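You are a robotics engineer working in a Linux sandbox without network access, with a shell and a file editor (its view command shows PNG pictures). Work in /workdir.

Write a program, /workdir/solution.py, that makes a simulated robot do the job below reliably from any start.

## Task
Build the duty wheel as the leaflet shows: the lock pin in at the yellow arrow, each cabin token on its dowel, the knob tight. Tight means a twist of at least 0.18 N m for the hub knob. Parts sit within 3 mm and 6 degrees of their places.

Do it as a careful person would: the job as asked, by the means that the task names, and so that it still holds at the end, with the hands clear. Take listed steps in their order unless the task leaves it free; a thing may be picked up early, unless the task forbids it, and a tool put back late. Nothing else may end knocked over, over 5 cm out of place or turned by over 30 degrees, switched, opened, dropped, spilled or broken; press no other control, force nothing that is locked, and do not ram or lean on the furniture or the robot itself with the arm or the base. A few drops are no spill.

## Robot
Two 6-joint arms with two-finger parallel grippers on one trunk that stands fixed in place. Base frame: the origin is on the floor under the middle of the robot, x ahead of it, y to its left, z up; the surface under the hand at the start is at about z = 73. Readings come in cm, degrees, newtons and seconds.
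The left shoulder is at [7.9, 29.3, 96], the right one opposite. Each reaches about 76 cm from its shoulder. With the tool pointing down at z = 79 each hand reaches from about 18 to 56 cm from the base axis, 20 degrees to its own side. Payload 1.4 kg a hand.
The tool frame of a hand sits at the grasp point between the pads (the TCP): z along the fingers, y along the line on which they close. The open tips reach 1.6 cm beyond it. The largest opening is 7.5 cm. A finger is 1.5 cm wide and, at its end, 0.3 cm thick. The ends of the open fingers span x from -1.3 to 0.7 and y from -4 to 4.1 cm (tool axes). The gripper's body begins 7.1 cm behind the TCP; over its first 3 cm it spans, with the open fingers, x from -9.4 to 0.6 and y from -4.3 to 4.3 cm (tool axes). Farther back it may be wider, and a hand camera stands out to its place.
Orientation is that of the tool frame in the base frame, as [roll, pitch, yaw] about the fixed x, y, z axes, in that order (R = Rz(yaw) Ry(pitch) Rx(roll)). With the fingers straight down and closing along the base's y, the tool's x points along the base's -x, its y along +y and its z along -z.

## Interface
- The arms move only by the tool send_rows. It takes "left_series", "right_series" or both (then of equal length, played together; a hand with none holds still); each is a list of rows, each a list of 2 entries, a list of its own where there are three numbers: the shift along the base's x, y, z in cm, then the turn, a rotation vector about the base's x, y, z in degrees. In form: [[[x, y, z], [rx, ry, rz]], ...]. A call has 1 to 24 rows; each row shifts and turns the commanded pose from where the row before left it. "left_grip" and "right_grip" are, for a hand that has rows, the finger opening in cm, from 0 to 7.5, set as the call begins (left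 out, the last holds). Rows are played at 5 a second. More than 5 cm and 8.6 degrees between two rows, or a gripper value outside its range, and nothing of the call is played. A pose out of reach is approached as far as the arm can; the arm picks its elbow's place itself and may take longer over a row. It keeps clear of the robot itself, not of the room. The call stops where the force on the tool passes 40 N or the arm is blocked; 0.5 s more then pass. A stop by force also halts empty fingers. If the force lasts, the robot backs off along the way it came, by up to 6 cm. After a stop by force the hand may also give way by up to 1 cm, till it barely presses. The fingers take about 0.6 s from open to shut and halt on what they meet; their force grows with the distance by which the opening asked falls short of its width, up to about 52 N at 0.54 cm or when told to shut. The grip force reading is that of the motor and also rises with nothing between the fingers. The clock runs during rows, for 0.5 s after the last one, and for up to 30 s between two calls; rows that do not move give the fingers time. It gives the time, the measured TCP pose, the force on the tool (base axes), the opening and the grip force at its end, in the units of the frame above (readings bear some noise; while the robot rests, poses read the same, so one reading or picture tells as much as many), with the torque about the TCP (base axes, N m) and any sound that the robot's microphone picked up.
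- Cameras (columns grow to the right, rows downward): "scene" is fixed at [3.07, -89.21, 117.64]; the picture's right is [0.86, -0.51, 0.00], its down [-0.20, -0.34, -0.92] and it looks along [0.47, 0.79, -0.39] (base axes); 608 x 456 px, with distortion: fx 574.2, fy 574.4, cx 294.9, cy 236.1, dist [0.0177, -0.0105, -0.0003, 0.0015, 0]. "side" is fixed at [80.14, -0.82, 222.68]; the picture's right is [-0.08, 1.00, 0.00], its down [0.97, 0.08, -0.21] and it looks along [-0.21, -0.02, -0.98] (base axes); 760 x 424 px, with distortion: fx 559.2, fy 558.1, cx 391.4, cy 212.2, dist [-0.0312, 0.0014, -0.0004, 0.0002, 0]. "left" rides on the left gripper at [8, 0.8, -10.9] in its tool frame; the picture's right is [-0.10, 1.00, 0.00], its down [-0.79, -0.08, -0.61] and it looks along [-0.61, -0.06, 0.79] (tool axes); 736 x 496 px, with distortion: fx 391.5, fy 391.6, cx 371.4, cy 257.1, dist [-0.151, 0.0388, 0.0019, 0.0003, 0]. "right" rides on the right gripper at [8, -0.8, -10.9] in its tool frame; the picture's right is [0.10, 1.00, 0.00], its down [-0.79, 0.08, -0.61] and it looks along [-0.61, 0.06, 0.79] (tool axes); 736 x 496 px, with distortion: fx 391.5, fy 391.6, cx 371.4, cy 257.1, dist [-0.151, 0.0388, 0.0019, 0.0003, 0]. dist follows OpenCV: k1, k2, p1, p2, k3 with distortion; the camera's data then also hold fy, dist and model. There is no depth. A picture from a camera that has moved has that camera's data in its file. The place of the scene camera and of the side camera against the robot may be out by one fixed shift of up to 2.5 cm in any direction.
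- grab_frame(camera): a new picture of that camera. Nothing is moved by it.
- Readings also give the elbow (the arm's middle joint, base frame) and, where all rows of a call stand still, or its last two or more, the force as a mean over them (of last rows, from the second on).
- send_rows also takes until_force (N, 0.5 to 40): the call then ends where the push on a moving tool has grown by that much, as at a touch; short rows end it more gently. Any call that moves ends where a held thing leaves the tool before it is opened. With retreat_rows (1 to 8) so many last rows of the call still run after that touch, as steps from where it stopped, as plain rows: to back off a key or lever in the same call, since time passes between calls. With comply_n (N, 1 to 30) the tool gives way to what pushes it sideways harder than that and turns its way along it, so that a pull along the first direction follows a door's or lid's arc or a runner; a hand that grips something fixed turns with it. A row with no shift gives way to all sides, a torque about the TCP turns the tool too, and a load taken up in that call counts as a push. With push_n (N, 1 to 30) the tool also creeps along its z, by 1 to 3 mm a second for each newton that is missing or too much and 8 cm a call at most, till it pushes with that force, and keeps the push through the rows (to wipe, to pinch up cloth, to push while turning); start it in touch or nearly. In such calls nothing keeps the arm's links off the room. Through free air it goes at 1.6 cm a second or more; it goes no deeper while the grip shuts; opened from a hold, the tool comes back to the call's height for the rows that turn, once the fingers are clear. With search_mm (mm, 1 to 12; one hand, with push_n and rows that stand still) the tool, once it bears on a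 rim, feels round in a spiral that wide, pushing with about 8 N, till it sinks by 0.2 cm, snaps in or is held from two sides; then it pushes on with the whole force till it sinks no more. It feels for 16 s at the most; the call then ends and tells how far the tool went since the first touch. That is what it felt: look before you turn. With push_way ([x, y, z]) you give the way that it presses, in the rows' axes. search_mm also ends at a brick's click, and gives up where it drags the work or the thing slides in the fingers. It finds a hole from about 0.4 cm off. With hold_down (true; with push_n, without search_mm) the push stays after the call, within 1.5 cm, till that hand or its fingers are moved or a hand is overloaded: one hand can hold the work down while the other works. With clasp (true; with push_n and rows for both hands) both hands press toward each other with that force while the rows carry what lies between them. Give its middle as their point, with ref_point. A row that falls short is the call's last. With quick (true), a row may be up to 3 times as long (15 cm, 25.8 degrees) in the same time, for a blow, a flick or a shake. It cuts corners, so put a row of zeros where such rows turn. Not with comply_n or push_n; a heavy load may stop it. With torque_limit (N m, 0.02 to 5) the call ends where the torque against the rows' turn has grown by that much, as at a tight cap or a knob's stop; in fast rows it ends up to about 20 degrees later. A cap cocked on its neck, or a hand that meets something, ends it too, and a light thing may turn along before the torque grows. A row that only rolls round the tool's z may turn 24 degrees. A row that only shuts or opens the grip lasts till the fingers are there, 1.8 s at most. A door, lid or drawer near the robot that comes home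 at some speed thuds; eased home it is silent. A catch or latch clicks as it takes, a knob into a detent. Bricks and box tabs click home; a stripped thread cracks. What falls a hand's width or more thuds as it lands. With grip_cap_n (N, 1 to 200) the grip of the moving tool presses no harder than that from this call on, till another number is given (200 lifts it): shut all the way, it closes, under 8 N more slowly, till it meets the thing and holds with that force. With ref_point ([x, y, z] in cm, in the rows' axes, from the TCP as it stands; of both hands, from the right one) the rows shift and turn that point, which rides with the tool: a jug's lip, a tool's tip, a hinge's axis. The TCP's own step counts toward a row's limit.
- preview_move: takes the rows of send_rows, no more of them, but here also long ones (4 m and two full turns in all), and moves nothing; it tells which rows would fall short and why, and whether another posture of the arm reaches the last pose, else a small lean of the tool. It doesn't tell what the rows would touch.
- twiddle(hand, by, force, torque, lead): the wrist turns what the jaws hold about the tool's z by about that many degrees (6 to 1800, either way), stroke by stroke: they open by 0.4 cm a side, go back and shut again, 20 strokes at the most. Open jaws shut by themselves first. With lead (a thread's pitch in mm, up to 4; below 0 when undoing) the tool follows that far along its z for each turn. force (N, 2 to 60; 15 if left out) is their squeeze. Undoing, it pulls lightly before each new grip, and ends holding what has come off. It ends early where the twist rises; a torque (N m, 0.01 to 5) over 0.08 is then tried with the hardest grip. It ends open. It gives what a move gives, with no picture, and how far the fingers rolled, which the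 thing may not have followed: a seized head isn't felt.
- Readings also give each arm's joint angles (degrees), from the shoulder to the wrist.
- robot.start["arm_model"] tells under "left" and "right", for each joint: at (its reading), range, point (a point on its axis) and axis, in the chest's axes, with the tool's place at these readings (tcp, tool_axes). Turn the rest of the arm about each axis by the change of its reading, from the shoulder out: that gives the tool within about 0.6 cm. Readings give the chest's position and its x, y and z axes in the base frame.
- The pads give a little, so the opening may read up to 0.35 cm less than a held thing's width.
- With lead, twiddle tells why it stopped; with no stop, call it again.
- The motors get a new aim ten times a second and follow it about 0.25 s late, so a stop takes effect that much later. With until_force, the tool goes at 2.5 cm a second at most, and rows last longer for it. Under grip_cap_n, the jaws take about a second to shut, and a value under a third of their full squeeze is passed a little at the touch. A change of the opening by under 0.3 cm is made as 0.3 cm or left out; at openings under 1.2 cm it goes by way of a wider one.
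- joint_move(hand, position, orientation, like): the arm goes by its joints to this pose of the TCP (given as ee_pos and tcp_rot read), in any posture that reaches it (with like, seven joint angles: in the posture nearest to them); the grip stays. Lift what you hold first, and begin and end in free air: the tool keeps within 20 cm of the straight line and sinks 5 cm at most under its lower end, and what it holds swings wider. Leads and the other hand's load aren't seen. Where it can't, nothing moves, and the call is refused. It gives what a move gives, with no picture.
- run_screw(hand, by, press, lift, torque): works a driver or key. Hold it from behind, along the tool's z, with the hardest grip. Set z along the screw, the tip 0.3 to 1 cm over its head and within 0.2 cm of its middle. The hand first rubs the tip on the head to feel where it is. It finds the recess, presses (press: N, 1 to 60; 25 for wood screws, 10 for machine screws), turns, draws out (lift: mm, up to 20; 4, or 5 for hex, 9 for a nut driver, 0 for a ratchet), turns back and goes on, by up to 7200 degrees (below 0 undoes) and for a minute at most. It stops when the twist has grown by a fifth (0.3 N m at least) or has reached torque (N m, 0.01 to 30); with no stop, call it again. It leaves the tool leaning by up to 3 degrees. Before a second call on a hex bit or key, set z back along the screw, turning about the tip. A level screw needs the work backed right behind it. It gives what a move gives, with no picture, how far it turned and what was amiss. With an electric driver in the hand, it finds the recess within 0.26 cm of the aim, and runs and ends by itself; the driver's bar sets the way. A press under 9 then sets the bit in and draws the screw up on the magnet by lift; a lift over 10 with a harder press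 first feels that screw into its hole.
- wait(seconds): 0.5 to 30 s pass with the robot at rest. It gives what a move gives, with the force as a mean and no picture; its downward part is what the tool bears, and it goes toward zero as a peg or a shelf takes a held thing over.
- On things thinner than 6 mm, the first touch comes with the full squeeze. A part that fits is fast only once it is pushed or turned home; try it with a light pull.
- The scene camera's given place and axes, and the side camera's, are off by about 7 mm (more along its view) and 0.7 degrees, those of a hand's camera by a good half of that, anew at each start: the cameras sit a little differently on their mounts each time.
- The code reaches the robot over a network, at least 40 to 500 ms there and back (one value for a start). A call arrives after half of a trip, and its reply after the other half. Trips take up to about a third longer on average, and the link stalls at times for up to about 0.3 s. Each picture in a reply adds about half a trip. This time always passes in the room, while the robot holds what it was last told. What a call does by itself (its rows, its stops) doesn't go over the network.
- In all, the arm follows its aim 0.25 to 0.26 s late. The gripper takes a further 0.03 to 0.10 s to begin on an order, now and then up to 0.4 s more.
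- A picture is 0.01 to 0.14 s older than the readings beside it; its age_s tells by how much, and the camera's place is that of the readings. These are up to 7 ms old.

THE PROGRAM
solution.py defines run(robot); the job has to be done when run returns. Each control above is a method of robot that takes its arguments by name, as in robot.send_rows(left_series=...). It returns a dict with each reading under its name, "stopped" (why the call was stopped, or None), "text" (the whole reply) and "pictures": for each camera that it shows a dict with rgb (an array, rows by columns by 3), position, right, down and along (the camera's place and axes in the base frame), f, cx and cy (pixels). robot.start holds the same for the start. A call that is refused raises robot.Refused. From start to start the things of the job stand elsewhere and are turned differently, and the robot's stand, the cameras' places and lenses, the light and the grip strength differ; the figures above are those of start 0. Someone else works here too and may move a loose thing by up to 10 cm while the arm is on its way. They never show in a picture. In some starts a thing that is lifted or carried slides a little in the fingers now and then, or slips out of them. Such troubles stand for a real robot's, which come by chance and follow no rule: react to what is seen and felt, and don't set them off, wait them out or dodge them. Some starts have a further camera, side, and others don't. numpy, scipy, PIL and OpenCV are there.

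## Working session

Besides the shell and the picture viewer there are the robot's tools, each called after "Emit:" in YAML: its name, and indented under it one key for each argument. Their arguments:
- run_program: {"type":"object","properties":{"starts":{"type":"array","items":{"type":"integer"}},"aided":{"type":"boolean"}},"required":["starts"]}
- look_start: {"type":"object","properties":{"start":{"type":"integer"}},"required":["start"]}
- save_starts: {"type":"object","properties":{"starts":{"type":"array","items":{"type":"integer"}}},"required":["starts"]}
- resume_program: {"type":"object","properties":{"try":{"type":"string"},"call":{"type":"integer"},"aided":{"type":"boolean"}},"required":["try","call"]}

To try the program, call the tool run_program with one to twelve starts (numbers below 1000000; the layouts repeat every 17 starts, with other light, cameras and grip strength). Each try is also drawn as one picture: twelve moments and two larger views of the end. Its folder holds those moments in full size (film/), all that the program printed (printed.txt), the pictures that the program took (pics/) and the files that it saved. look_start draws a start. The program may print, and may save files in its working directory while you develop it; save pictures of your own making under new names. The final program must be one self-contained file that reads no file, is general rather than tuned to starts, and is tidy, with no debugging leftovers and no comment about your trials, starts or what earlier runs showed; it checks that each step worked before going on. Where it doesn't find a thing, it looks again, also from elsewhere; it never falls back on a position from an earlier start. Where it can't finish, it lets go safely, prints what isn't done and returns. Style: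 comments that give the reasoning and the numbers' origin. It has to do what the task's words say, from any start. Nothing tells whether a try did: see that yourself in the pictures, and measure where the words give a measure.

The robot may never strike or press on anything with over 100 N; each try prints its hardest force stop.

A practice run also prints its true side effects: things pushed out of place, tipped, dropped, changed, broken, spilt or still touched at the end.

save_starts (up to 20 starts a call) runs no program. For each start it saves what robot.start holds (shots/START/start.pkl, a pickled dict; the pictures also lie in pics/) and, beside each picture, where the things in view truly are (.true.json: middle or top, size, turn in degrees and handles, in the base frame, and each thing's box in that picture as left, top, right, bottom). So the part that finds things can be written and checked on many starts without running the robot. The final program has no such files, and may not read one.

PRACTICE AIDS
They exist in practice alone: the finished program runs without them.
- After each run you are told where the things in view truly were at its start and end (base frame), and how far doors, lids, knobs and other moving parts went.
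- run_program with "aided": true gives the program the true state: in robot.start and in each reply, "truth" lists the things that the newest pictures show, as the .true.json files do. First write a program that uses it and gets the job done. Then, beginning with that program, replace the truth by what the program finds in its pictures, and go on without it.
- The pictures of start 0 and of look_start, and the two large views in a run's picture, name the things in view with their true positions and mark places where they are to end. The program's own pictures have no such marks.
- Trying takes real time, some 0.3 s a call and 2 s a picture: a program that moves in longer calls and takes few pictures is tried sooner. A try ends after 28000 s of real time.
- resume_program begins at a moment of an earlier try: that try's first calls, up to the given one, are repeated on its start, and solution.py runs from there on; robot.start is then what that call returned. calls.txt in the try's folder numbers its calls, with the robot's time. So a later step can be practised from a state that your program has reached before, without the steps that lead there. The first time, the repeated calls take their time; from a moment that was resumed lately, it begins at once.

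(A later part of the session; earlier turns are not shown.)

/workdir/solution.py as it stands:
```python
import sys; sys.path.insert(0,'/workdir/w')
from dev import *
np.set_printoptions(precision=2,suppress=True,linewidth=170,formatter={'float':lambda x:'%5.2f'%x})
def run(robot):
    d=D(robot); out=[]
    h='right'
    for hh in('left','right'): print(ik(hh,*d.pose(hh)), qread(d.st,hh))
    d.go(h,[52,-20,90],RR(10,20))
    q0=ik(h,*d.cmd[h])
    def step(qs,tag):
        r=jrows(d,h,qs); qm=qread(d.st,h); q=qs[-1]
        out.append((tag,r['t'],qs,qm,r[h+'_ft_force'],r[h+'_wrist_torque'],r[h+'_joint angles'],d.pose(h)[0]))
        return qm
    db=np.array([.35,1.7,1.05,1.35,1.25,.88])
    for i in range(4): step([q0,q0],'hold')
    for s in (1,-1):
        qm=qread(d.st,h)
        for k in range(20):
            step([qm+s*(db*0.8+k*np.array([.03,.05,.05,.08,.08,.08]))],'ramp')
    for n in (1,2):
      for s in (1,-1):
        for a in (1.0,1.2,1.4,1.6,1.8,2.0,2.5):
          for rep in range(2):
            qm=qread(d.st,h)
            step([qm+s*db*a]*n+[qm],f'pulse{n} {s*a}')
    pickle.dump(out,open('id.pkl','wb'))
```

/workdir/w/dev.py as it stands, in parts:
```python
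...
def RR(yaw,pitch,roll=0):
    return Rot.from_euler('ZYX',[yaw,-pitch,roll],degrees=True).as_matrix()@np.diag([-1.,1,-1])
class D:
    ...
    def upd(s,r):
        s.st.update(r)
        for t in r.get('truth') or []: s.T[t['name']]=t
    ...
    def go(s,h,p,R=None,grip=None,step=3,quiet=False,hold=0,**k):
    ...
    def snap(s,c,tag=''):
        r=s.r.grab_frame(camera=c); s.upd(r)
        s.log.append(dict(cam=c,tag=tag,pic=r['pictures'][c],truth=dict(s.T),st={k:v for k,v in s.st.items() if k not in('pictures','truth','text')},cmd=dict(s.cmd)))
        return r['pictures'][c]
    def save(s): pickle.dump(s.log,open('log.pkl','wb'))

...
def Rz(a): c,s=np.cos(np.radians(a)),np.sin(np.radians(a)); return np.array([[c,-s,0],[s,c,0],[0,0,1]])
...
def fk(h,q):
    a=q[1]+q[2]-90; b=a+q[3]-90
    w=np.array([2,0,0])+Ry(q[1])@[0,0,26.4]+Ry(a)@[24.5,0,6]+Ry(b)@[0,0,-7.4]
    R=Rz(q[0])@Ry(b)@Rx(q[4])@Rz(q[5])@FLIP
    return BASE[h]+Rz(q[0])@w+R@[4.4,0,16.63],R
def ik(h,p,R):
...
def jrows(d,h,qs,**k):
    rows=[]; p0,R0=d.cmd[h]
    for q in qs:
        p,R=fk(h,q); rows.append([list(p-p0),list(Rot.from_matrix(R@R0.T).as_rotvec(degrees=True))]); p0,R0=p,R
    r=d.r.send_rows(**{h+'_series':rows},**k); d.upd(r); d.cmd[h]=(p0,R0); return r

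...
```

```bash
cd /workdir; cat runs/005_start0/printed.txt; python3 -c "
import pickle,numpy as np
np.set_printoptions(precision=2,suppress=True,linewidth=170,formatter={'float':lambda x:'%5.2f'%x})
o=pickle.load(open('runs/005_start0/id.pkl','rb'))
for a,t in zip(o,o[1:]): print(t[0],'d',t[3]-a[3],*(('e',t[2][-1]-t[3]) if t[0]=='ramp' else ()))
"
```

```text
[-20.71 19.74 88.20 70.92  0.95 20.21] [-20.72 19.72 88.21 70.91  0.97 20.21]
[17.48 15.15 94.62 69.58  0.75 -16.88] [17.47 15.18 94.60 69.60  0.77 -16.84]
r t 2.1 cmd [52.00 -20.00 90.00] err [-1.09  0.29  0.37] [ 0.79  1.55 -0.34] F [-3.9, -1.2, -1.4] T [0.05, 0.09, -0.01] g 7.5 0.1 
Traceback (most recent call last):
  File "solution.py", line 25, in run
    step([qm+s*db*a]*n+[qm],f'pulse{n} {s*a}')
    ~~~~^^^^^^^^^^^^^^^^^^^^^^^^^^^^^^^^^^^^^^
  File "solution.py", line 11, in step
    r=jrows(d,h,qs); qm=qread(d.st,h); q=qs[-1]
  File "/workdir/w/dev.py", line 54, in jrows
    r=d.r.send_rows(**{h+'_series':rows},**k); d.upd(r); d.cmd[h]=(p0,R0); return r
Refused: row 1 steps farther than a row can; nothing movedTraceback (most recent call last):
  File "<string>", line 4, in <module>
    o=pickle.load(open('runs/005_start0/id.pkl','rb'))
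                  ~~~~^^^^^^^^^^^^^^^^^^^^^^^^^^^^^^^
FileNotFoundError: [Errno 2] No such file or directory: 'runs/005_start0/id.pkl'
```

```bash
cd /workdir; sed -i 's/db=np.array(\[.35,1.7,1.05,1.35,1.25,.88\])/sg=np.array([1,1,-1,-1,1,1]); db=np.array([.35,1.7,1.05,1.35,1.25,.88])*sg/; s/k\*np.array(\[.03,.05,.05,.08,.08,.08\])/k*sg*np.array([.03,.05,.05,.08,.08,.08])/' solution.py; cat > w/last.sh <<'E'
ls -d /workdir/runs/* | tail -${1:-1}
E
```

```text
(no output)
```

Emit:
run_program:
  starts: [0]

```text
start 0: the program ran to its end; ended at 107 s after 101 calls; force stops 0; side effects: none; picture: runs/006_start0/film.png
truly, at the start (base frame, cm): duty board middle [58.4, -7.9, 76.2], turned -89.0 degrees; spacer ring middle [76.3, 38.5, 73.4], turned 67.0 degrees; brass collar middle [60.7, 11.9, 73.4], turned -41.0 degrees; dowel disc middle [48.6, -40.0, 74.2], turned 155.0 degrees; lock pin middle [65.2, -39.7, 75.7], turned -122.0 degrees; blue cabin token middle [42.1, 24.1, 73.7], turned -107.0 degrees; yellow cabin token middle [51.4, 14.2, 73.7], turned 142.0 degrees; red cabin token middle [32.9, 30.6, 73.7], turned -29.0 degrees; green cabin token middle [32.8, 10.3, 73.7], turned 84.0 degrees; purple cabin token middle [47.4, 34.0, 73.7], turned 19.0 degrees; orange cabin token middle [42.3, 14.8, 73.7], turned -143.0 degrees; hub knob middle [58.6, 30.4, 74.1], turned -72.0 degrees; pin holder middle [67.5, -28.0, 74.6], turned -90.0 degrees
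truly, at the end (base frame, cm): duty board middle [58.4, -7.9, 76.2], turned -89.0 degrees; spacer ring middle [76.3, 38.5, 73.4], turned 67.0 degrees; brass collar middle [60.7, 11.9, 73.4], turned -41.0 degrees; dowel disc middle [48.6, -40.0, 74.2], turned 155.0 degrees; lock pin middle [65.2, -39.7, 75.7], turned -122.0 degrees; blue cabin token middle [42.1, 24.1, 73.7], turned -107.0 degrees; yellow cabin token middle [51.4, 14.2, 73.7], turned 142.0 degrees; red cabin token middle [32.9, 30.6, 73.7], turned -29.0 degrees; green cabin token middle [32.8, 10.3, 73.7], turned 84.0 degrees; purple cabin token middle [47.4, 34.0, 73.7], turned 19.0 degrees; orange cabin token middle [42.3, 14.8, 73.7], turned -143.0 degrees; hub knob middle [58.6, 30.4, 74.1], turned -72.0 degrees; pin holder middle [67.5, -28.0, 74.6], turned -90.0 degrees; leaflet middle [86.8, -11.3, 86.3], turned -92.0 degrees
[-20.71 19.74 88.20 70.92  0.95 20.21] [-20.72 19.72 88.21 70.91  0.97 20.21]
[17.48 15.15 94.62 69.58  0.75 -16.88] [17.47 15.18 94.60 69.60  0.77 -16.84]
r t 2.0 cmd [52.00 -20.00 90.00] err [-1.24  0.29  0.33] [ 0.77  1.65 -0.44] F [-4.0, -1.2, -1.6] T [0.05, 0.11, -0.01] g 7.5 0.1
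```

```bash
cd /workdir; python3 -c "
import pickle,numpy as np
np.set_printoptions(precision=2,suppress=True,linewidth=170,formatter={'float':lambda x:'%5.2f'%x})
o=pickle.load(open('runs/006_start0/id.pkl','rb'))
sg=np.array([1,1,-1,-1,1,1])
for a,t in zip(o,o[1:]): print(t[0],(sg*(t[3]-a[3])*100).round().astype(int),*(((sg*(t[2][-1]-t[3])*100).round().astype(int),) if t[0]=='ramp' else ()))
"
```

```text
hold [0 2 5 1 0 0]
hold [-1  0  1  0  0  1]
hold [ 1  0  2  1 -5 -1]
ramp [21  3  0  8 31  9] [  7 133  84 100  69  61]
ramp [0 0 1 0 1 5] [ 11 138  88 108  76  64]
ramp [ 7  3  7 -1  0  1] [  6 141  85 117  84  71]
ramp [ 0  4 -1  2  0  0] [  9 141  91 122  92  79]
ramp [-3 15  2  1  8 21] [ 15 132  94 130  92  66]
ramp [ 1  3  5 -1 -3  9] [ 17 134  94 139 103  64]
ramp [4 5 1 5 1 3] [ 16 134  98 143 110  70]
ramp [-5  3  5 12 32 22] [ 24 137  97 139  85  56]
ramp [ 4  9 -5  4  1 -2] [ 22 132 108 143  92  66]
ramp [ 2 20 38  0  0 -1] [ 24 118  74 151 101  75]
ramp [ 4 -3 -1 79  0 18] [ 23 126  80  80 108  65]
ramp [ 0 -2 -1 17  0  0] [ 26 132  87  70 117  72]
ramp [ 1  0  0  0  0 -1] [ 28 137  92  78 125  81]
ramp [ 1  6  2  2 21  4] [ 30 136  95  84 112  85]
ramp [ 0 -1  1  3  6  5] [ 33 141  99  89 114  88]
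ramp [ 1  0  3 10  1  4] [ 35 147 101  87 121  92]
ramp [ 3  4  5 -2  0 -2] [ 35 147 101  96 129 101]
ramp [ 3  2  4  0  7 47] [ 35 151 102 104 129  62]
ramp [12 -1 -3  5  1  4] [ 26 156 109 107 136  66]
ramp [ 0 23  0 -1 10  0] [ 29 138 115 116 134  74]
ramp [-27  -8   6   0  -7 -12] [  -1 -128  -90 -108  -93  -59]
ramp [  1  -1  -5 -19 -10  -1] [  -6 -132  -90  -96  -92  -66]
ramp [-3 -4 -3  0  0  2] [  -6 -134  -92 -104  -99  -76]
ramp [-1  0 -2  0  0  0] [  -8 -139  -96 -112 -107  -84]
ramp [  1   0  -6  -1  -1 -35] [ -12 -144  -95 -119 -114  -57]
ramp [-7 -3 -7  2  1  3] [  -8 -146  -93 -128 -124  -69]
ramp [ -1  -7 -23   2   0   1] [ -10 -144  -75 -139 -132  -77]
ramp [ -1   0 -22 -30  -1  -9] [ -11 -149  -58 -117 -139  -76]
ramp [  4   0   1 -30 -41 -17] [ -18 -155  -63  -95 -105  -67]
ramp [ -4  -2   0 -10 -12  -8] [ -18 -157  -68  -93 -102  -67]
ramp [-1  0  0  0  0  1] [ -20 -162  -73 -101 -110  -76]
ramp [ -1   0   0 -27 -34 -24] [ -22 -167  -78  -82  -83  -60]
ramp [-3 -2 -4  2  0  2] [ -22 -170  -79  -93  -91  -70]
ramp [-1 -5 -4  0 -1 -4] [ -23 -170  -80 -101  -98  -74]
ramp [-1  1  1 -3 -1 -9] [ -25 -176  -86 -106 -105  -72]
ramp [  3  -2  -4 -24 -21 -12] [ -31 -179  -87  -90  -92  -69]
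ramp [-1 -2 -1 -6  0  1] [ -33 -182  -90  -92 -100  -78]
ramp [-1  0  0  0  0  1] [ -35 -187  -95 -100 -108  -86]
ramp [-1 -2 -4 -1 -4 -5] [ -37 -190  -96 -107 -112  -89]
ramp [ -1  -2   0 -23 -20  -4] [ -38 -193 -101  -92  -99  -93]
pulse1 1.0 [ 8  8 -2  7 16  6]
pulse1 1.0 [4 2 2 2 1 3]
pulse1 1.2 [-2  0  0  0  0  1]
pulse1 1.2 [ 1  3  7 -7  0 -1]
pulse1 1.4 [ 4 -1 -2  5 -1 -2]
pulse1 1.4 [1 1 0 1 2 9]
pulse1 1.6 [ 1 12  6 11  7 14]
pulse1 1.6 [ 1 13 -1 23  1  4]
pulse1 1.8 [-1 26  0 21  1  5]
pulse1 1.8 [-1 27  2 27 -1 25]
pulse1 2.0 [ 3 50  1 43 19 23]
pulse1 2.0 [-3 56 20 27 11 11]
pulse1 2.5 [ 11 101  46  79  29  29]
pulse1 2.5 [ 6 95 43 60 21 31]
pulse1 -1.0 [  6   0  -4 -11  -1  -3]
pulse1 -1.0 [ 1 -5 -4  2  0 -1]
pulse1 -1.2 [ 6  1  1 -9 -2 -8]
pulse1 -1.2 [  3  -1   1 -11   0  -7]
pulse1 -1.4 [ 0  1  2 -8 -1 -5]
pulse1 -1.4 [  0   3   1 -26   4 -10]
pulse1 -1.6 [  1  -2  -1 -36  -8 -25]
pulse1 -1.6 [  1   1   1 -34  -1 -16]
pulse1 -1.8 [ -1  -4 -15 -34 -12 -19]
pulse1 -1.8 [  2   2 -17 -30 -22 -21]
pulse1 -2.0 [  2  -3 -21 -37 -38 -31]
pulse1 -2.0 [ -2   4   3 -44 -22 -19]
pulse1 -2.5 [  4 -16 -45 -82 -59 -57]
pulse1 -2.5 [ -4 -53 -93 -55 -48 -43]
pulse2 1.0 [7 0 2 0 0 2]
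pulse2 1.0 [ 5 32 48 -1 -2 -2]
pulse2 1.2 [ 1 52 25  6 20 24]
pulse2 1.2 [-1 36 14  8 11  5]
pulse2 1.4 [ 5 68 33 40  5 13]
pulse2 1.4 [ 8 77 43 14 23 30]
pulse2 1.6 [ 6 95 37 59 51 41]
pulse2 1.6 [ 11 108  68  48  38  39]
pulse2 1.8 [ 16 148 101  62  45  36]
pulse2 1.8 [ 14 165 114  56  56  42]
pulse2 2.0 [ 10 176  78  59  53  69]
pulse2 2.0 [ 12 139  68  81  66  64]
pulse2 2.5 [ 24 231  67 132 104  77]
pulse2 2.5 [ 23 212 124  94  91  93]
pulse2 -1.0 [ 15   5 -17 -26  -4 -22]
pulse2 -1.0 [ 10   1 -17 -26 -17 -10]
pulse2 -1.2 [  0  -2 -31 -32 -22 -20]
pulse2 -1.2 [  2   0 -31 -41 -16 -11]
pulse2 -1.4 [ -5  -6 -54 -58 -25 -37]
pulse2 -1.4 [  4   1 -22 -68 -38 -42]
pulse2 -1.6 [  1  -8 -45 -84 -42 -41]
pulse2 -1.6 [  1 -16 -80 -58 -47 -41]
pulse2 -1.8 [  -2  -13  -46 -112  -52  -59]
pulse2 -1.8 [   4  -13  -28 -108  -59  -42]
pulse2 -2.0 [   3  -10   -1 -171  -79  -71]
pulse2 -2.0 [  -1  -69 -110 -102  -80  -80]
pulse2 -2.5 [  -8 -138  -53 -182 -124  -85]
pulse2 -2.5 [   1 -118  -47 -201 -129  -91]
```

```bash
cd /workdir; cat >> w/dev.py <<'E'

LO=np.array([-140,-85,16,-85,-85,-115]); HI=np.array([140,115,170,85,85,115])
def okq(q): return q is not None and (q>LO).all() and (q<HI).all()
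def jgo(d,h,q,hold=1,**k):
    qa=ik(h,*d.cmd[h]); pa,Ra=d.cmd[h]; pb,Rb=fk(h,q)
    n=int(max(np.linalg.norm(pb-pa)/3,np.abs(q-qa).max()/5,Rot.from_matrix(Rb@Ra.T).magnitude()*57.3/6))+1
    qs=[qa+(q-qa)*(i+1)/n for i in range(n)]+[q]*hold
    for i in range(0,len(qs),24): r=jrows(d,h,qs[i:i+24],**k)
    return r
def bearing(h,p): return np.degrees(np.arctan2(p[1]-BASE[h][1],p[0]-BASE[h][0]))
def lookpose(h,tgt,dist,yaw,pitch,roll=0,off=0):
    R=RR(yaw,pitch,roll); a=np.radians(37.7-off)
    c=np.array(tgt)-dist*(R@[-np.sin(a),0,np.cos(a)])
    return c-R@[8,0,-10.9],R
E
cat > solution.py <<'E'
import sys; sys.path.insert(0,'/workdir/w')
from dev import *
def run(robot):
    d=D(robot); rng=np.random.default_rng(1)
    B=np.array(d.T['duty board']['centre']); B[2]=74.2
    park={'left':np.array([10,0,100,70,0,0.]),'right':np.array([-15,0,100,70,0,0.])}
    for h,o in(('right','left'),('left','right')):
        jgo(d,o,park[o]); n=0
        while n<22:
            tgt=B+np.r_[rng.uniform(-5,5,2),0]
            dist,off=(42,18) if n<3 else (rng.uniform(18,38),rng.uniform(5,20))
            p,R=lookpose(h,tgt,dist,bearing(h,tgt)+rng.uniform(-45,45),rng.uniform(-5,40),rng.uniform(-8,8),off)
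            q=ik(h,p,R)
            if not okq(q) or p[2]<84 or (p+R@[8,0,-10.9])[2]<84 or p[0]>64 or p[0]<30: continue
            jgo(d,h,q); d.snap(h,'board'); n+=1
        if h=='right':
            C=np.array(d.T['dowel disc']['centre']); n=0
            jgo(d,h,ik(h,np.array([40,-30,90]),RR(0,10)))
            while n<10:
                tgt=C+np.r_[rng.uniform(-2,2,2),0]
                p,R=lookpose(h,tgt,rng.uniform(18,28),bearing(h,tgt)+rng.uniform(-70,70),rng.uniform(-10,35),0,rng.uniform(8,18))
                q=ik(h,p,R)
                if not okq(q) or p[2]<82 or (p+R@[8,0,-10.9])[2]<84 or p[0]>54 or p[0]<28: continue
                jgo(d,h,q); d.snap(h,'disc'); n+=1
    d.save()
E
```

```text
(no output)
```

Emit:
run_program:
  starts: [0,3]
  aided: true

```text
start 0: the program ran to its end; ended at 174 s after 111 calls; force stops 0; side effects: none; picture: runs/007_start0/film.png
truly, at the start (base frame, cm): duty board middle [58.4, -7.9, 76.2], turned -89.0 degrees; spacer ring middle [76.3, 38.5, 73.4], turned 67.0 degrees; brass collar middle [60.7, 11.9, 73.4], turned -41.0 degrees; dowel disc middle [48.6, -40.0, 74.2], turned 155.0 degrees; lock pin middle [65.2, -39.7, 75.7], turned -122.0 degrees; blue cabin token middle [42.1, 24.1, 73.7], turned -107.0 degrees; yellow cabin token middle [51.4, 14.2, 73.7], turned 142.0 degrees; red cabin token middle [32.9, 30.6, 73.7], turned -29.0 degrees; green cabin token middle [32.8, 10.3, 73.7], turned 84.0 degrees; purple cabin token middle [47.4, 34.0, 73.7], turned 19.0 degrees; orange cabin token middle [42.3, 14.8, 73.7], turned -143.0 degrees; hub knob middle [58.6, 30.4, 74.1], turned -72.0 degrees; pin holder middle [67.5, -28.0, 74.6], turned -90.0 degrees
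truly, at the end (base frame, cm): duty board middle [58.4, -7.9, 76.2], turned -89.0 degrees; spacer ring middle [76.3, 38.5, 73.4], turned 67.0 degrees; brass collar middle [60.7, 11.9, 73.4], turned -41.0 degrees; dowel disc middle [48.6, -40.0, 74.2], turned 155.0 degrees; lock pin middle [65.2, -39.7, 75.7], turned -122.0 degrees; blue cabin token middle [42.1, 24.1, 73.7], turned -107.0 degrees; yellow cabin token middle [51.4, 14.2, 73.7], turned 142.0 degrees; red cabin token middle [32.9, 30.6, 73.7], turned -29.0 degrees; green cabin token middle [32.8, 10.3, 73.7], turned 84.0 degrees; purple cabin token middle [47.4, 34.0, 73.7], turned 19.0 degrees; orange cabin token middle [42.3, 14.8, 73.7], turned -143.0 degrees; hub knob middle [58.6, 30.4, 74.1], turned -72.0 degrees; pin holder middle [67.5, -28.0, 74.6], turned -90.0 degrees; leaflet middle [86.8, -11.3, 86.3], turned -92.0 degrees

start 3: the program ran to its end; ended at 179 s after 112 calls; force stops 0; side effects: none; picture: runs/007_start3/film.png
truly, at the start (base frame, cm): duty board middle [52.8, 3.7, 76.2], turned -91.0 degrees; spacer ring middle [27.9, 15.7, 73.4], turned -156.0 degrees; brass collar middle [56.3, 33.6, 73.4], turned 130.0 degrees; dowel disc middle [41.3, -30.3, 74.2], turned -17.0 degrees; lock pin middle [68.7, -14.4, 75.7], turned 37.0 degrees; blue cabin token middle [33.4, 37.2, 73.7], turned -115.0 degrees; yellow cabin token middle [49.0, 24.8, 73.7], turned -86.0 degrees; red cabin token middle [36.3, 49.5, 73.7], turned 162.0 degrees; green cabin token middle [30.3, 27.1, 73.7], turned -175.0 degrees; purple cabin token middle [50.7, 44.5, 73.7], turned 28.0 degrees; orange cabin token middle [46.5, 36.1, 73.7], turned -128.0 degrees; hub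 knob middle [58.2, 45.0, 74.1], turned 120.0 degrees; pin holder middle [62.5, -18.0, 74.6], turned -90.0 degrees
truly, at the end (base frame, cm): duty board middle [52.8, 3.7, 76.2], turned -91.0 degrees; spacer ring middle [27.9, 15.7, 73.4], turned -156.0 degrees; brass collar middle [56.3, 33.6, 73.4], turned 130.0 degrees; dowel disc middle [41.3, -30.3, 74.2], turned -17.0 degrees; lock pin middle [68.7, -14.4, 75.7], turned 37.0 degrees; blue cabin token middle [33.4, 37.2, 73.7], turned -115.0 degrees; yellow cabin token middle [49.0, 24.8, 73.7], turned -86.0 degrees; red cabin token middle [36.3, 49.5, 73.7], turned 162.0 degrees; green cabin token middle [30.3, 27.1, 73.7], turned -175.0 degrees; purple cabin token middle [50.7, 44.5, 73.7], turned 28.0 degrees; orange cabin token middle [46.5, 36.1, 73.7], turned -128.0 degrees; hub knob middle [58.2, 45.0, 74.1], turned 120.0 degrees; pin holder middle [62.5, -18.0, 74.6], turned -90.0 degrees; leaflet middle [83.0, 1.6, 86.3], turned -94.0 degrees
```

```bash
cd /workdir; cat > w/vis.py <<'E'
import numpy as np, cv2, pickle
from dev import *
class Cam:
    def __init__(s,pic):
        s.img=np.ascontiguousarray(pic['rgb']); s.p=np.array(pic['position'],float)
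        u,_,vt=np.linalg.svd(np.c_[pic['right'],pic['down'],pic['along']]); s.R=u@vt
        s.f=np.array([pic['f'],pic['fy']]); s.c=np.array([pic['cx'],pic['cy']]); s.d=np.array(pic['dist'],float)
        s.K=np.array([[s.f[0],0,s.c[0]],[0,s.f[1],s.c[1]],[0,0,1]])
    def pix(s,X):
        z=np.maximum(X[...,2],1e-3); x=X[...,0]/z; y=X[...,1]/z; r=np.minimum(x*x+y*y,3); k1,k2,p1,p2,_=s.d
        g=1+k1*r+k2*r*r
        return np.stack([x*g+2*p1*x*y+p2*(r+2*x*x),y*g+p1*(r+2*y*y)+2*p2*x*y],-1)*s.f+s.c
    def proj(s,X): return s.pix((np.asarray(X,float)-s.p)@s.R)
    def rays(s,uv):
        uv=np.asarray(uv,float); n=cv2.undistortPointsIter(uv.reshape(-1,1,2),s.K,s.d,None,None,(3,30,1e-8)).reshape(-1,2)
        return (np.c_[n,np.ones(len(n))]@s.R.T).reshape(uv.shape[:-1]+(3,))
    def onz(s,uv,z):
        r=s.rays(uv); return s.p+r*((z-s.p[2])/r[...,2:3])
    def plan(s,c,half,res,z,yaw=0):
        g=np.arange(-half,half+1e-6,res); X,Y=np.meshgrid(g,-g)
        P=np.stack([X,Y,0*X],-1)@Rz(yaw).T+[c[0],c[1],z]
        uv=s.proj(P).astype(np.float32); return cv2.remap(s.img,uv[...,0],uv[...,1],cv2.INTER_CUBIC)
def show(name,ims,cols=2):
    ims=list(ims)
    while len(ims)%cols: ims.append(ims[0]*0)
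    cv2.imwrite(f'/workdir/w/{name}.png',np.vstack([np.hstack(ims[i:i+cols]) for i in range(0,len(ims),cols)])[:,:,::-1])
def load(r): return pickle.load(open(f'/workdir/runs/{r}/log.pkl','rb'))
E
cd w; python3 -c "
from vis import *
L=load('007_start0'); ims=[]
for i in (0,1,2,32,33,34):
    c=Cam(L[i]['pic']); ims.append(c.plan([58.4,-7.9],20,0.08,74.2,-89))
show('a',ims,3)"
```

```text
(no output)
```

View /workdir/w/a.png

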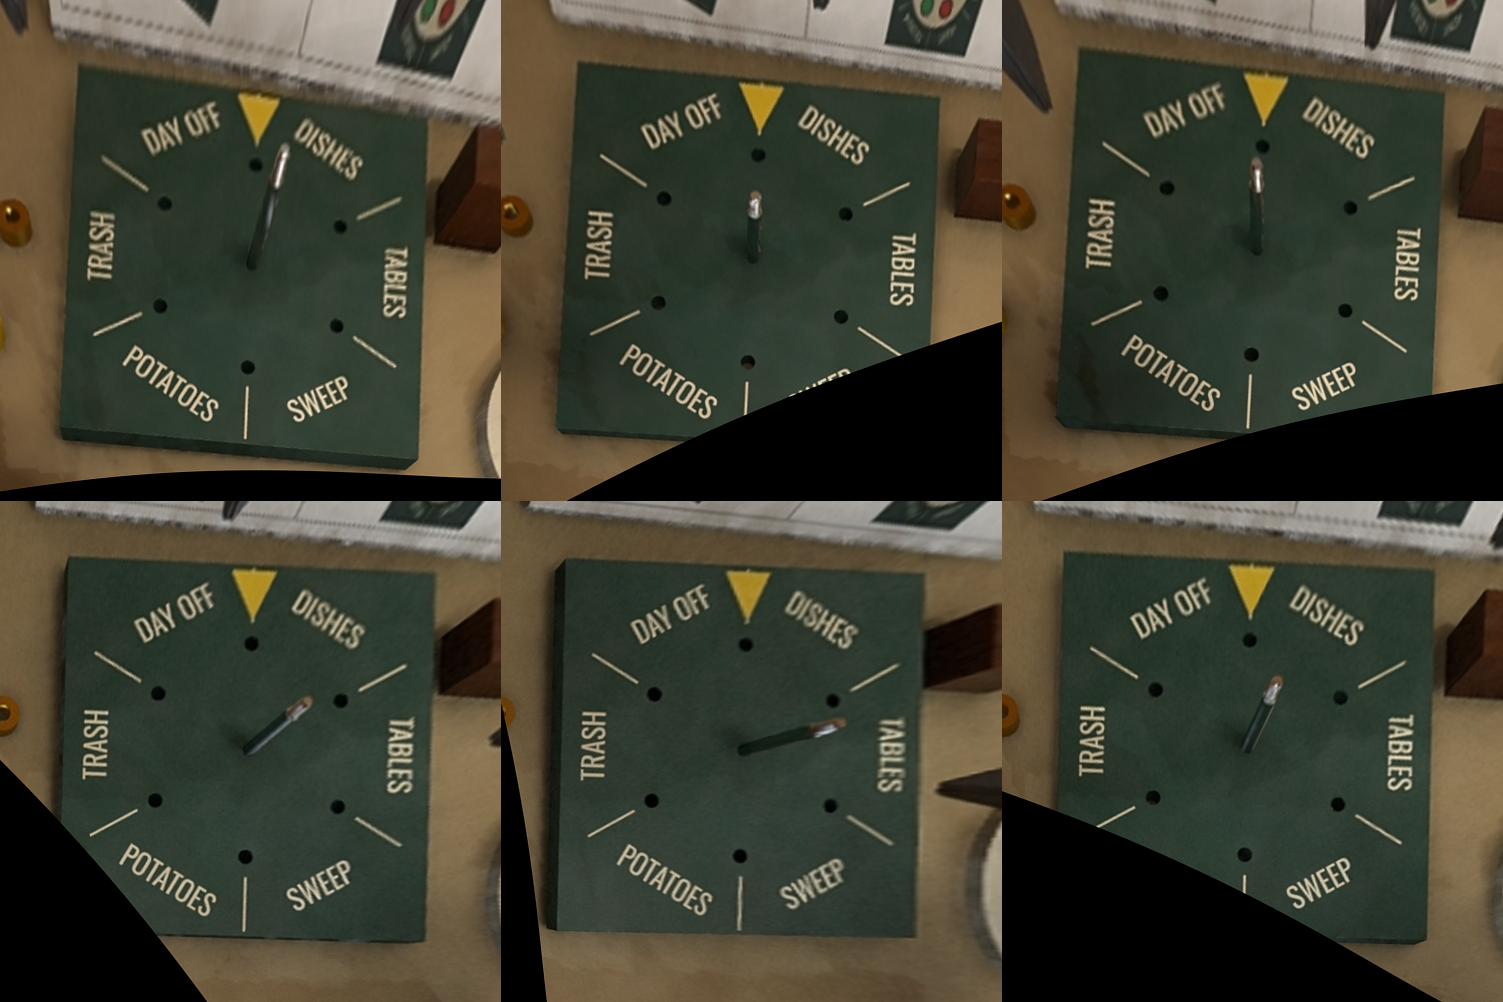

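```bash
cd /workdir/w; python3 -c "
from vis import *
L=load('003_start0'); ims=[]
def crop(i,x,y,w=110,h=90,k=4): return cv2.resize(np.ascontiguousarray(L[i]['pic']['rgb'][::-1,::-1][y:y+h,x:x+w]),None,fx=k,fy=k,interpolation=cv2.INTER_CUBIC)
ims=[crop(1,320,245),crop(1,470,335),crop(2,345,235),crop(4,315,165),crop(5,290,275),crop(6,305,280),crop(9,305,262),crop(9,510,235),crop(7,295,305),crop(1,215,215),crop(1,420,220),crop(9,460,110)]
show('a',ims,4)"
```

```text
(no output)
```

View /workdir/w/a.png

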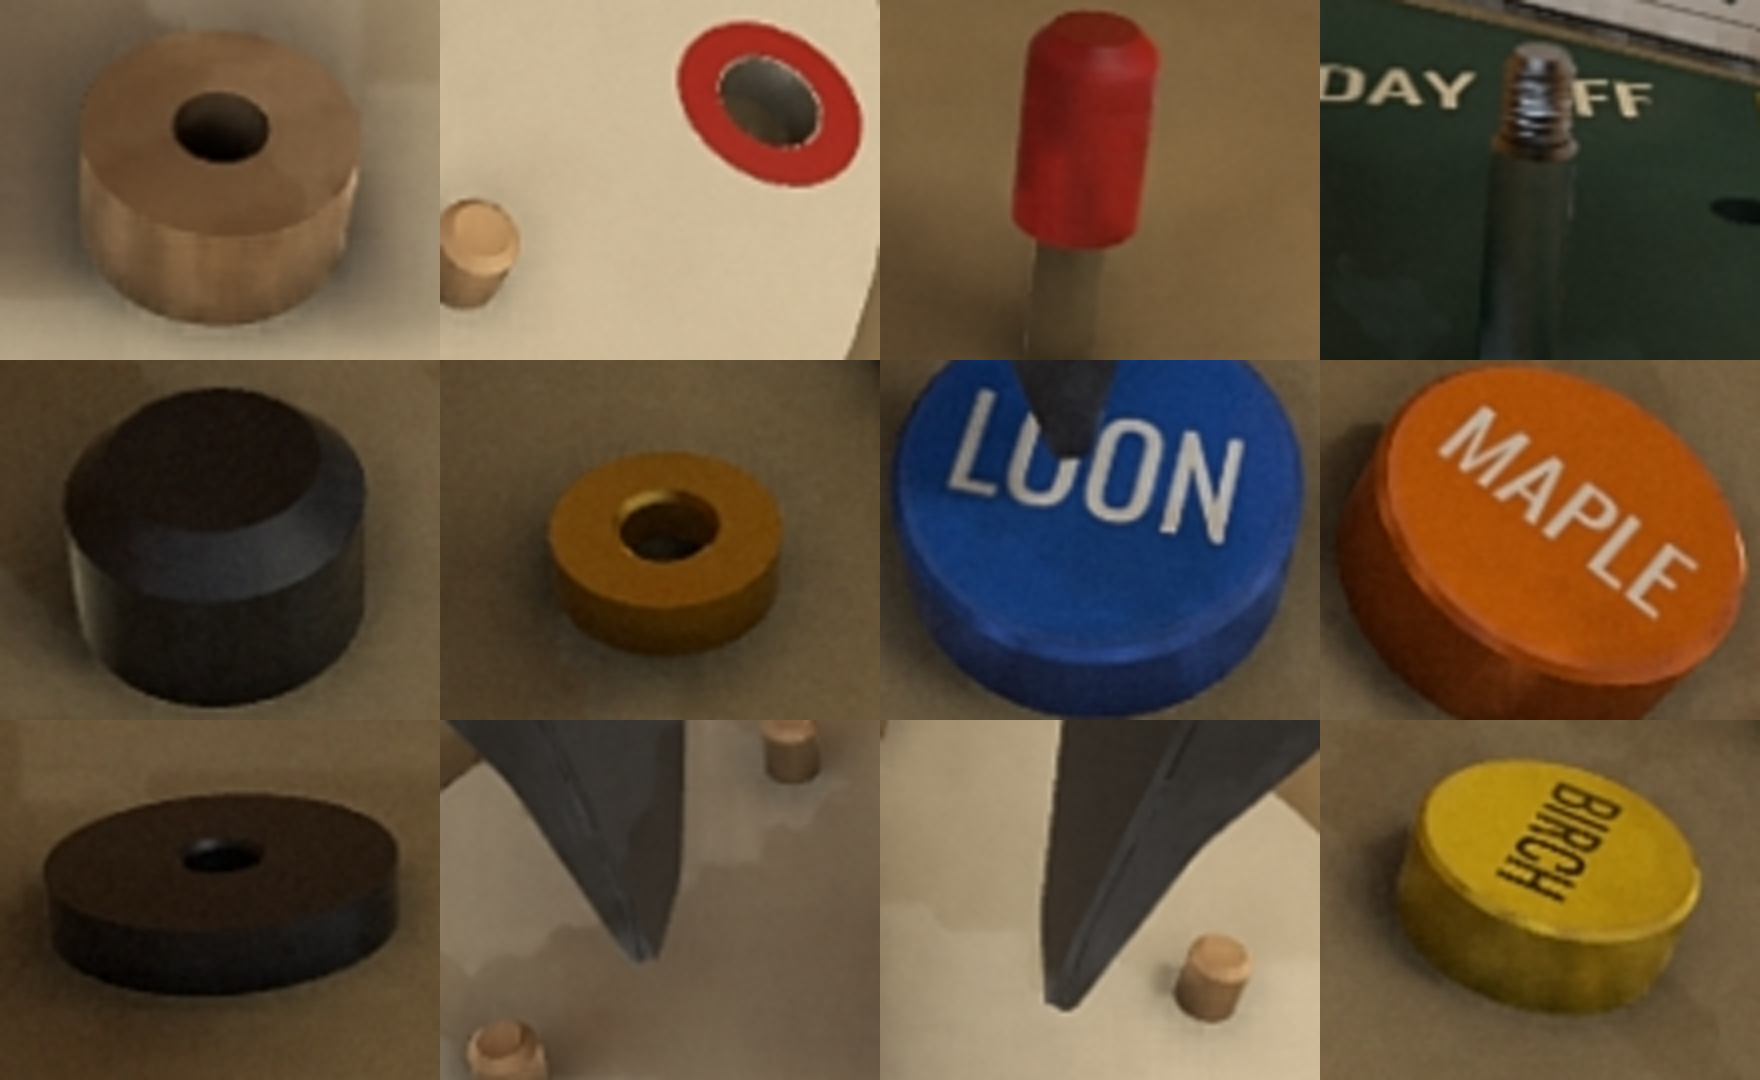

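```bash
cd /workdir/w; cat >> vis.py <<'E'

def sample(img,uv):
    uv=uv.astype(np.float32); sh=uv.shape[:-1]; uv=uv.reshape(sh[0],-1,2)
    return cv2.remap(img,uv[...,0],uv[...,1],cv2.INTER_LINEAR,borderMode=cv2.BORDER_REPLICATE).reshape(sh+img.shape[2:])
def find_edges(cam,key,uv,n,reach,floor):
    """offset along n at which key falls; then refined on the colour picture"""
    t=np.arange(-reach-1,reach+1.01,0.5)
    prof=sample(key,uv[:,None]+n[:,None]*t[:,None])
    g=prof[:,:-4]-prof[:,4:]; t=t[2:-2]
    k=(np.minimum(g,4*floor+0.2*g)*np.exp(-0.5*(t/reach)**2)).argmax(1); i=np.arange(len(k))
    off=t[k]; ok=g[i,k]>floor
    s=np.arange(-2.5,2.51,0.5)
    for _ in range(2):
        c=sample(cam.lin,uv[:,None]+n[:,None]*(off[:,None]+s)[...,None])
        d=np.diff(c,axis=1); way=c[:,8]-c[:,2]
        w=np.maximum((d*way[:,None]).sum(-1),0)**2*np.exp(-0.5*((s[1:]-.25)/1.8)**2)+1e-12
        off=off+(w*(s[1:]-.25)).sum(1)/w.sum(1)
    return off,ok&(np.abs(off)<reach+1)
def seg(a,b,step):
    a,b=np.array(a,float),np.array(b,float); n=max(int(np.linalg.norm(b-a)/step),1)
    return a+(b-a)*((np.arange(n)+.5)/n)[:,None],np.tile((b-a)/np.linalg.norm(b-a),(n,1))
def ring(r,z,n=36,c=(0,0)):
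    a=np.arange(n)*2*np.pi/n
    return np.c_[c[0]+r*np.cos(a),c[1]+r*np.sin(a),np.full(n,z)],np.c_[-np.sin(a),np.cos(a),0*a]
G=dict(half=15.,thick=1.2,t0=10.2,t1=14.4,tw=.125,a0=10.2,a1=14.3,aw=1.8,hr=8.6,hd=.55)
def board_marks(eye,G=G):
    """contours run with the bright side on their left as seen from above; z=0 is the board's top"""
    out=[]
    for k in range(1,6):
        Q=Rz(60*k); w=G['tw']; a,b=G['t0'],G['t1']
        for p,q,st in(((w,a+.15,0),(w,b-.15,0),.35),((-w,b-.15,0),(-w,a+.15,0),.35),((w/3,b,0),(-w/3,b,0),w/5),((-w/3,a,0),(w/3,a,0),w/5)):
            out.append(seg(Q@p,Q@q,st)+('tick',))
    tri=[(0,G['a0'],0),(G['aw'],G['a1'],0),(-G['aw'],G['a1'],0)]
    for k in range(3):
        X,T=seg(tri[k],tri[(k+1)%3],.3); out.append((X[1:-1],T[1:-1],'arrow'))
    for k in range(4):
        Q=Rz(90*k); h=G['half']; z=-G['thick'] if (Q.T@eye)[1]>h else 0
        out.append(seg(Q@[-h+.5,h,z],Q@[h-.5,h,z],.7)+('edge' if z==0 else 'foot',))
    for k in range(6):
        X,T=ring(G['hd'],0,10,(Rz(60*k)@[0,G['hr'],0])[:2]); out.append((X,-T,'hole'))
    return np.vstack([o[0] for o in out]),np.vstack([o[1] for o in out]),np.concatenate([[o[2]]*len(o[0]) for o in out])
def normals(cam,X,T):
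    uv=cam.proj(X); d=cam.proj(X+0.01*T)-uv; d/=np.linalg.norm(d,axis=1)[:,None]+1e-12
    return uv,np.c_[-d[:,1],d[:,0]]
def prep(cam):
    cam.lin=cv2.GaussianBlur((cam.img.astype(np.float32)/255)**GAM,(0,0),0.6)
    cam.key=np.log(cv2.GaussianBlur(cam.img[...,0].astype(np.float32),(0,0),0.7)+20)
GAM=1.0
def visible(cam,X,uv,mask=None):
    Xc=(X-cam.p)@cam.R; h,w=cam.img.shape[:2]
    ok=(Xc[:,2]>3)&(np.hypot(Xc[:,0],Xc[:,1])<1.6*Xc[:,2])&(uv[:,0]>4)&(uv[:,0]<w-5)&(uv[:,1]>4)&(uv[:,1]<h-5)
    if mask is not None: ok&=sample(mask,uv[:,None])[:,0]<0.5
    return ok
def solve(cam,R,t,X,tgt,n,wt,R0,t0,sig,scale):
    for it in range(5):
        W=X@R.T; uv=cam.proj(W+t); r=((tgt-uv)*n).sum(1)
        g=np.stack([((cam.proj(W+t+0.001*e)-uv)*n).sum(1)/0.001 for e in np.eye(3)],1)
        J=np.c_[g,np.radians(np.cross(W,g))]
        w=wt/(1+(r/scale)**2)**2/(0.5*scale)**2
        e=np.r_[t0-t,Rot.from_matrix(R0@R.T).as_rotvec(degrees=True)]
        H=J.T@(J*w[:,None])+np.diag(1/sig**2)
        d=np.linalg.solve(H,J.T@(w*r)+e/sig**2)
        t=t+d[:3]; R=Rot.from_rotvec(d[3:],degrees=True).as_matrix()@R
    return R,t,r,H
def fit_board(cam,R,t,mask,reaches=(14,10,7,4,2.5,2),sig=np.array([3,3,3,4,4,4.]),G=G):
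    R0,t0=R,t
    for reach in reaches:
        X,T,kind=board_marks(R.T@(cam.p-t),G); uv,n=normals(cam,X@R.T+t,T@R.T)
        v=visible(cam,X@R.T+t,uv,mask); X,uv,n,kind=X[v],uv[v],n[v],kind[v]
        off,ok=find_edges(cam,cam.key,uv,n,reach,0.1)
        wt=ok*np.where((kind=='foot')|(kind=='hole'),.3,1)
        R,t,r,H=solve(cam,R,t,X,uv+n*off[:,None],n,wt,R0,t0,sig,reach*.5)
    return R,t,dict(X=X,tgt=uv+n*off[:,None],n=n,ok=ok,r=r,kind=kind,H=H,idx=np.nonzero(v)[0])
def coarse_board(cam,c,yaw,span=4):
    res=.2; im=cam.plan(c,16+span,res,74.2,yaw).astype(np.float32)
    g=cv2.medianBlur((im[...,1]>im[...,0]+2).astype(np.uint8),7).astype(np.float32)
    k=np.log(im[...,0]+20); b=np.clip(k-cv2.medianBlur(k,5)*0-cv2.GaussianBlur(k,(0,0),5),0,.6)*cv2.GaussianBlur(g,(0,0),4)
    best=None
    for a in np.arange(-6,6.1,1.5):
        T=np.zeros((161,161),np.float32); S=T.copy(); px=lambda P:np.round((np.array(P)@Rz(a).T)[:,:2]*[1,-1]/res+80).astype(np.int32)
        for j in range(1,6): cv2.polylines(T,[px([Rz(60*j)@[0,10.2,0],Rz(60*j)@[0,14.4,0]])],0,1.,2)
        cv2.fillPoly(T,[px([(0,10.2,0),(1.8,14.3,0),(-1.8,14.3,0)])],.6)
        cv2.fillPoly(S,[px([(15,15,0),(-15,15,0),(-15,-15,0),(15,-15,0)])],1.)
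        T=cv2.GaussianBlur(T,(0,0),1.5)-cv2.GaussianBlur(T,(0,0),5)
        m=cv2.matchTemplate(b,T,cv2.TM_CCORR)+0.01*cv2.matchTemplate(g,S-.7,cv2.TM_CCORR)
        _,v,_,l=cv2.minMaxLoc(m)
        if best is None or v>best[0]: best=(v,a,l)
    _,a,l=best
    return Rz(yaw+a),np.r_[c[:2],74.2]+Rz(yaw)@[l[0]*res-span,span-l[1]*res,0]
def draw(cam,info,k=1):
    im=cv2.resize(cam.img,None,fx=k,fy=k,interpolation=cv2.INTER_CUBIC)
    for p,ok,r in zip(info['tgt'],info['ok'],info['r']):
        cv2.circle(im,tuple(((p+.5)*k-.5).round().astype(int).tolist()),1,(0,255,0) if ok and abs(r)<1 else (255,0,0) if ok else (0,0,255),-1)
    return im
def fmask(L,h):
    ims=np.array([l['pic']['rgb'] for l in L if l['cam']==h],np.float32)
    s=np.percentile((ims.max(-1)-ims.min(-1))/(ims.max(-1)+10),90,axis=0); 
    m=cv2.morphologyEx((cv2.GaussianBlur(s,(0,0),2)<.38).astype(np.uint8),cv2.MORPH_OPEN,np.ones((5,5)))
    return cv2.dilate(m,np.ones((9,9))).astype(np.float32)
E
cat > t1.py <<'E'
from vis import *
import sys
res=[];ims=[]
for run in sys.argv[1:]:
  L=load(run); M={h:fmask(L,h) for h in('left','right')}
  for i,l in enumerate(L):
    if l['tag']!='board': continue
    c=Cam(l['pic']); prep(c); B=l['truth']['duty board']
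    R,t=coarse_board(c,np.array(B['centre']),B['yaw'])
    R,t,info=fit_board(c,R,t,M[l['cam']])
    good=info['ok']&(abs(info['r'])<1)
    print(run[-2:],i,l['cam'][0],t-np.r_[B['centre'][:2],74.2],Rot.from_matrix(R@Rz(-B['yaw'])).as_rotvec(degrees=True),good.sum(),len(good),round(float(np.std(info['r'][good])),2))
    res.append((run,i,R,t,info)); 
    if i in(0,5,9,40): ims.append(draw(c,info)[::-1,::-1])
pickle.dump(res,open('fits.pkl','wb')); show('a',ims[:4])
E
python3 t1.py 007_start0 007_start3 | awk 'NR<=44 && NR%2==0'
```

```text
t0 1 r [-0.04 -0.12 -0.65] [ 2.29  1.24 -2.72] 106 107 0.25
t0 3 r [ 0.27 -0.43 -0.46] [ 2.49  0.76 -2.94] 204 232 0.4
t0 5 r [0.56 0.16 0.04] [ 2.39  1.24 -2.41] 194 234 0.33
t0 7 r [ 0.15  0.23 -0.35] [ 2.07  1.22 -2.69] 143 155 0.27
t0 9 r [ 0.56 -0.36 -0.27] [ 1.68  1.22 -2.99] 201 214 0.29
t0 11 r [0.32 0.16 0.11] [ 1.89  1.72 -2.32] 147 161 0.34
t0 13 r [ 0.55 -0.4  -0.23] [ 1.89  1.02 -3.22] 221 235 0.32
t0 15 r [ 0.09 -0.42 -0.6 ] [ 1.39  1.1  -3.21] 200 209 0.27
t0 17 r [ 1.11 -0.28  0.36] [ 1.52  1.37 -2.77] 192 241 0.32
t0 19 r [ 0.41 -0.03 -0.32] [ 2.29  0.44 -2.78] 148 169 0.33
t0 21 r [ 1.49 -0.2  -0.69] [ 1.12 -2.03 -2.07] 84 217 0.46
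t0 33 l [ 0.26  0.19 -0.42] [ 1.34  0.22 -1.35] 104 116 0.28
t0 35 l [0.24 0.09 0.42] [ 1.3  -0.33 -1.57] 87 97 0.38
t0 37 l [ 0.4  -0.11  0.11] [ 1.11 -0.05 -1.38] 173 198 0.36
t0 39 l [ 0.44 -0.11  0.03] [ 1.3  -0.3  -0.97] 124 146 0.27
t0 41 l [ 0.84 -0.7  -0.55] [-0.13 -0.4  -2.37] 82 85 0.32
t0 43 l [ 0.29  0.21 -0.14] [ 0.98 -0.09 -1.28] 129 151 0.25
t0 45 l [ 0.36 -0.13 -0.13] [ 0.81  0.17 -1.64] 91 117 0.41
t0 47 l [ 0.42 -0.55  0.08] [ 0.66  0.09 -2.22] 157 197 0.36
t0 49 l [ 0.41 -0.5   0.26] [ 0.82 -0.13 -1.52] 176 193 0.36
t0 51 l [0.36 0.18 0.08] [ 0.99  0.4  -1.47] 145 166 0.33
t0 53 l [0.42 0.04 0.08] [ 0.62  0.14 -1.87] 129 174 0.37
```

View /workdir/w/a.png

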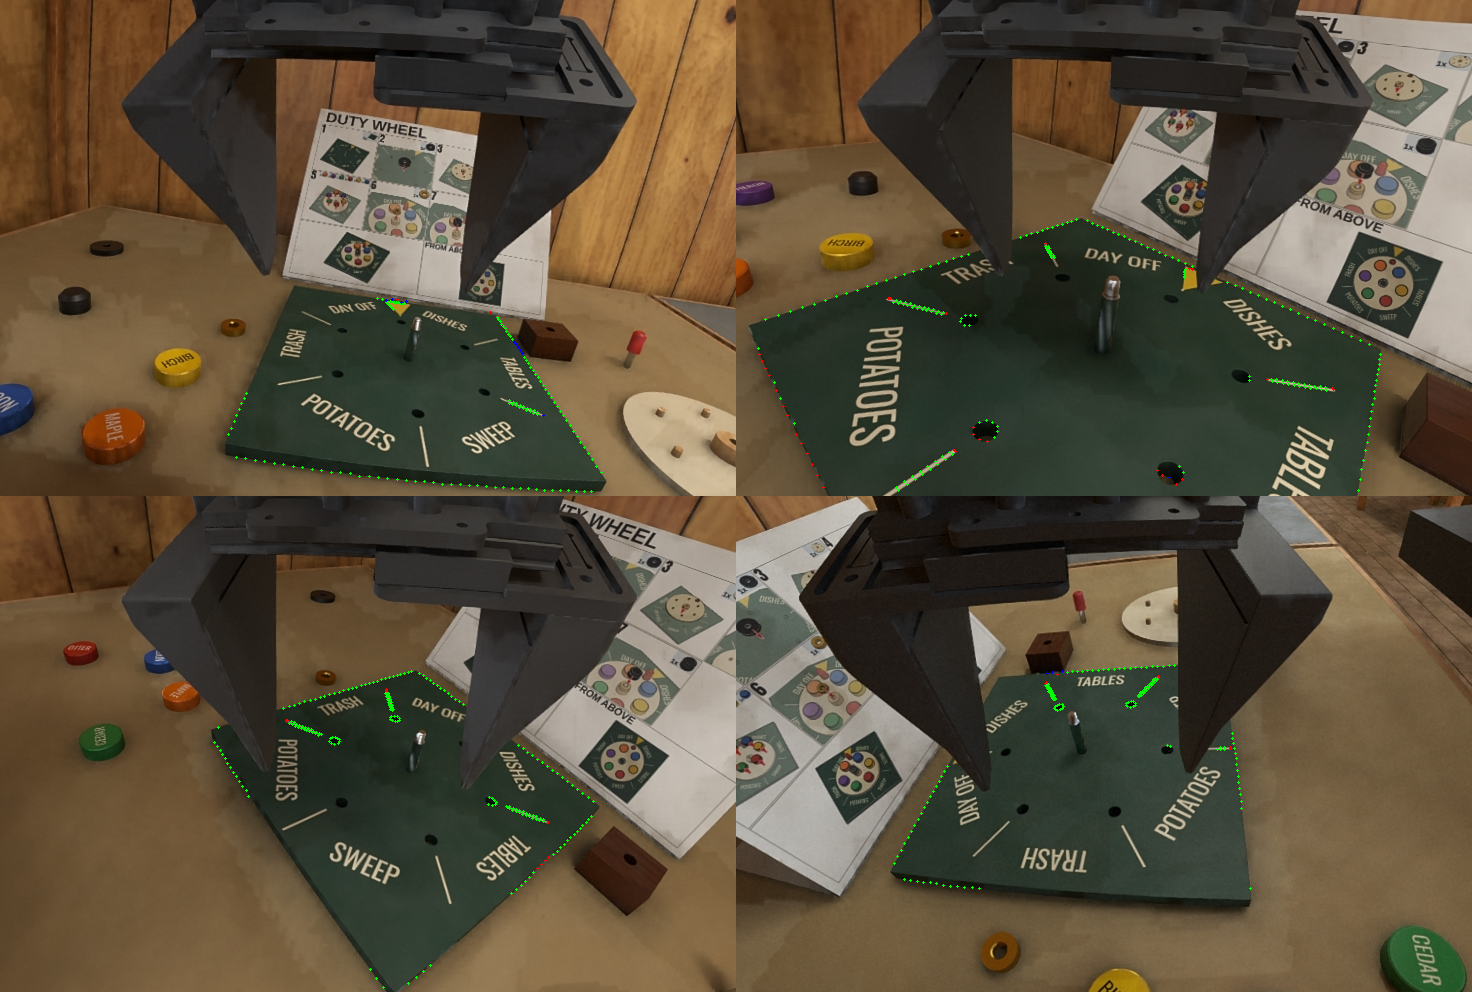

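```bash
cd /workdir; cat > solution.py <<'E'
import sys; sys.path.insert(0,'/workdir/w')
from dev import *
def run(robot):
    d=D(robot)
    C=np.array(d.T['dowel disc']['centre'])
    d.go('right',C+[-2,0,6],RR(0,0),quiet=True)
    d.go('left',[38,40,90],RR(0,0),quiet=True)
    for g in (7.5,6,4.2,2.8,1.8,0):
        r=robot.send_rows(left_series=[[[0,0,0],[0,0,0]]]*4,right_series=[[[0,0,0],[0,0,0]]]*4,left_grip=g,right_grip=g); d.upd(r)
        print(g,r['left_grip_width'],r['right_grip_width'],r['left_grasp_force'],r['right_grasp_force'])
        d.snap('right','g'); d.snap('left','g')
    d.go('right',[40,-25,92],RR(0,0),quiet=True,grip=7.5)
    d.go('right',[45,-6,92],RR(0,0),quiet=True)
    d.go('left',[44,9,92],RR(-80,50),quiet=True,grip=7.5)
    d.snap('left','other'); d.snap('scene')
    d.save()
E
```

```text
(no output)
```

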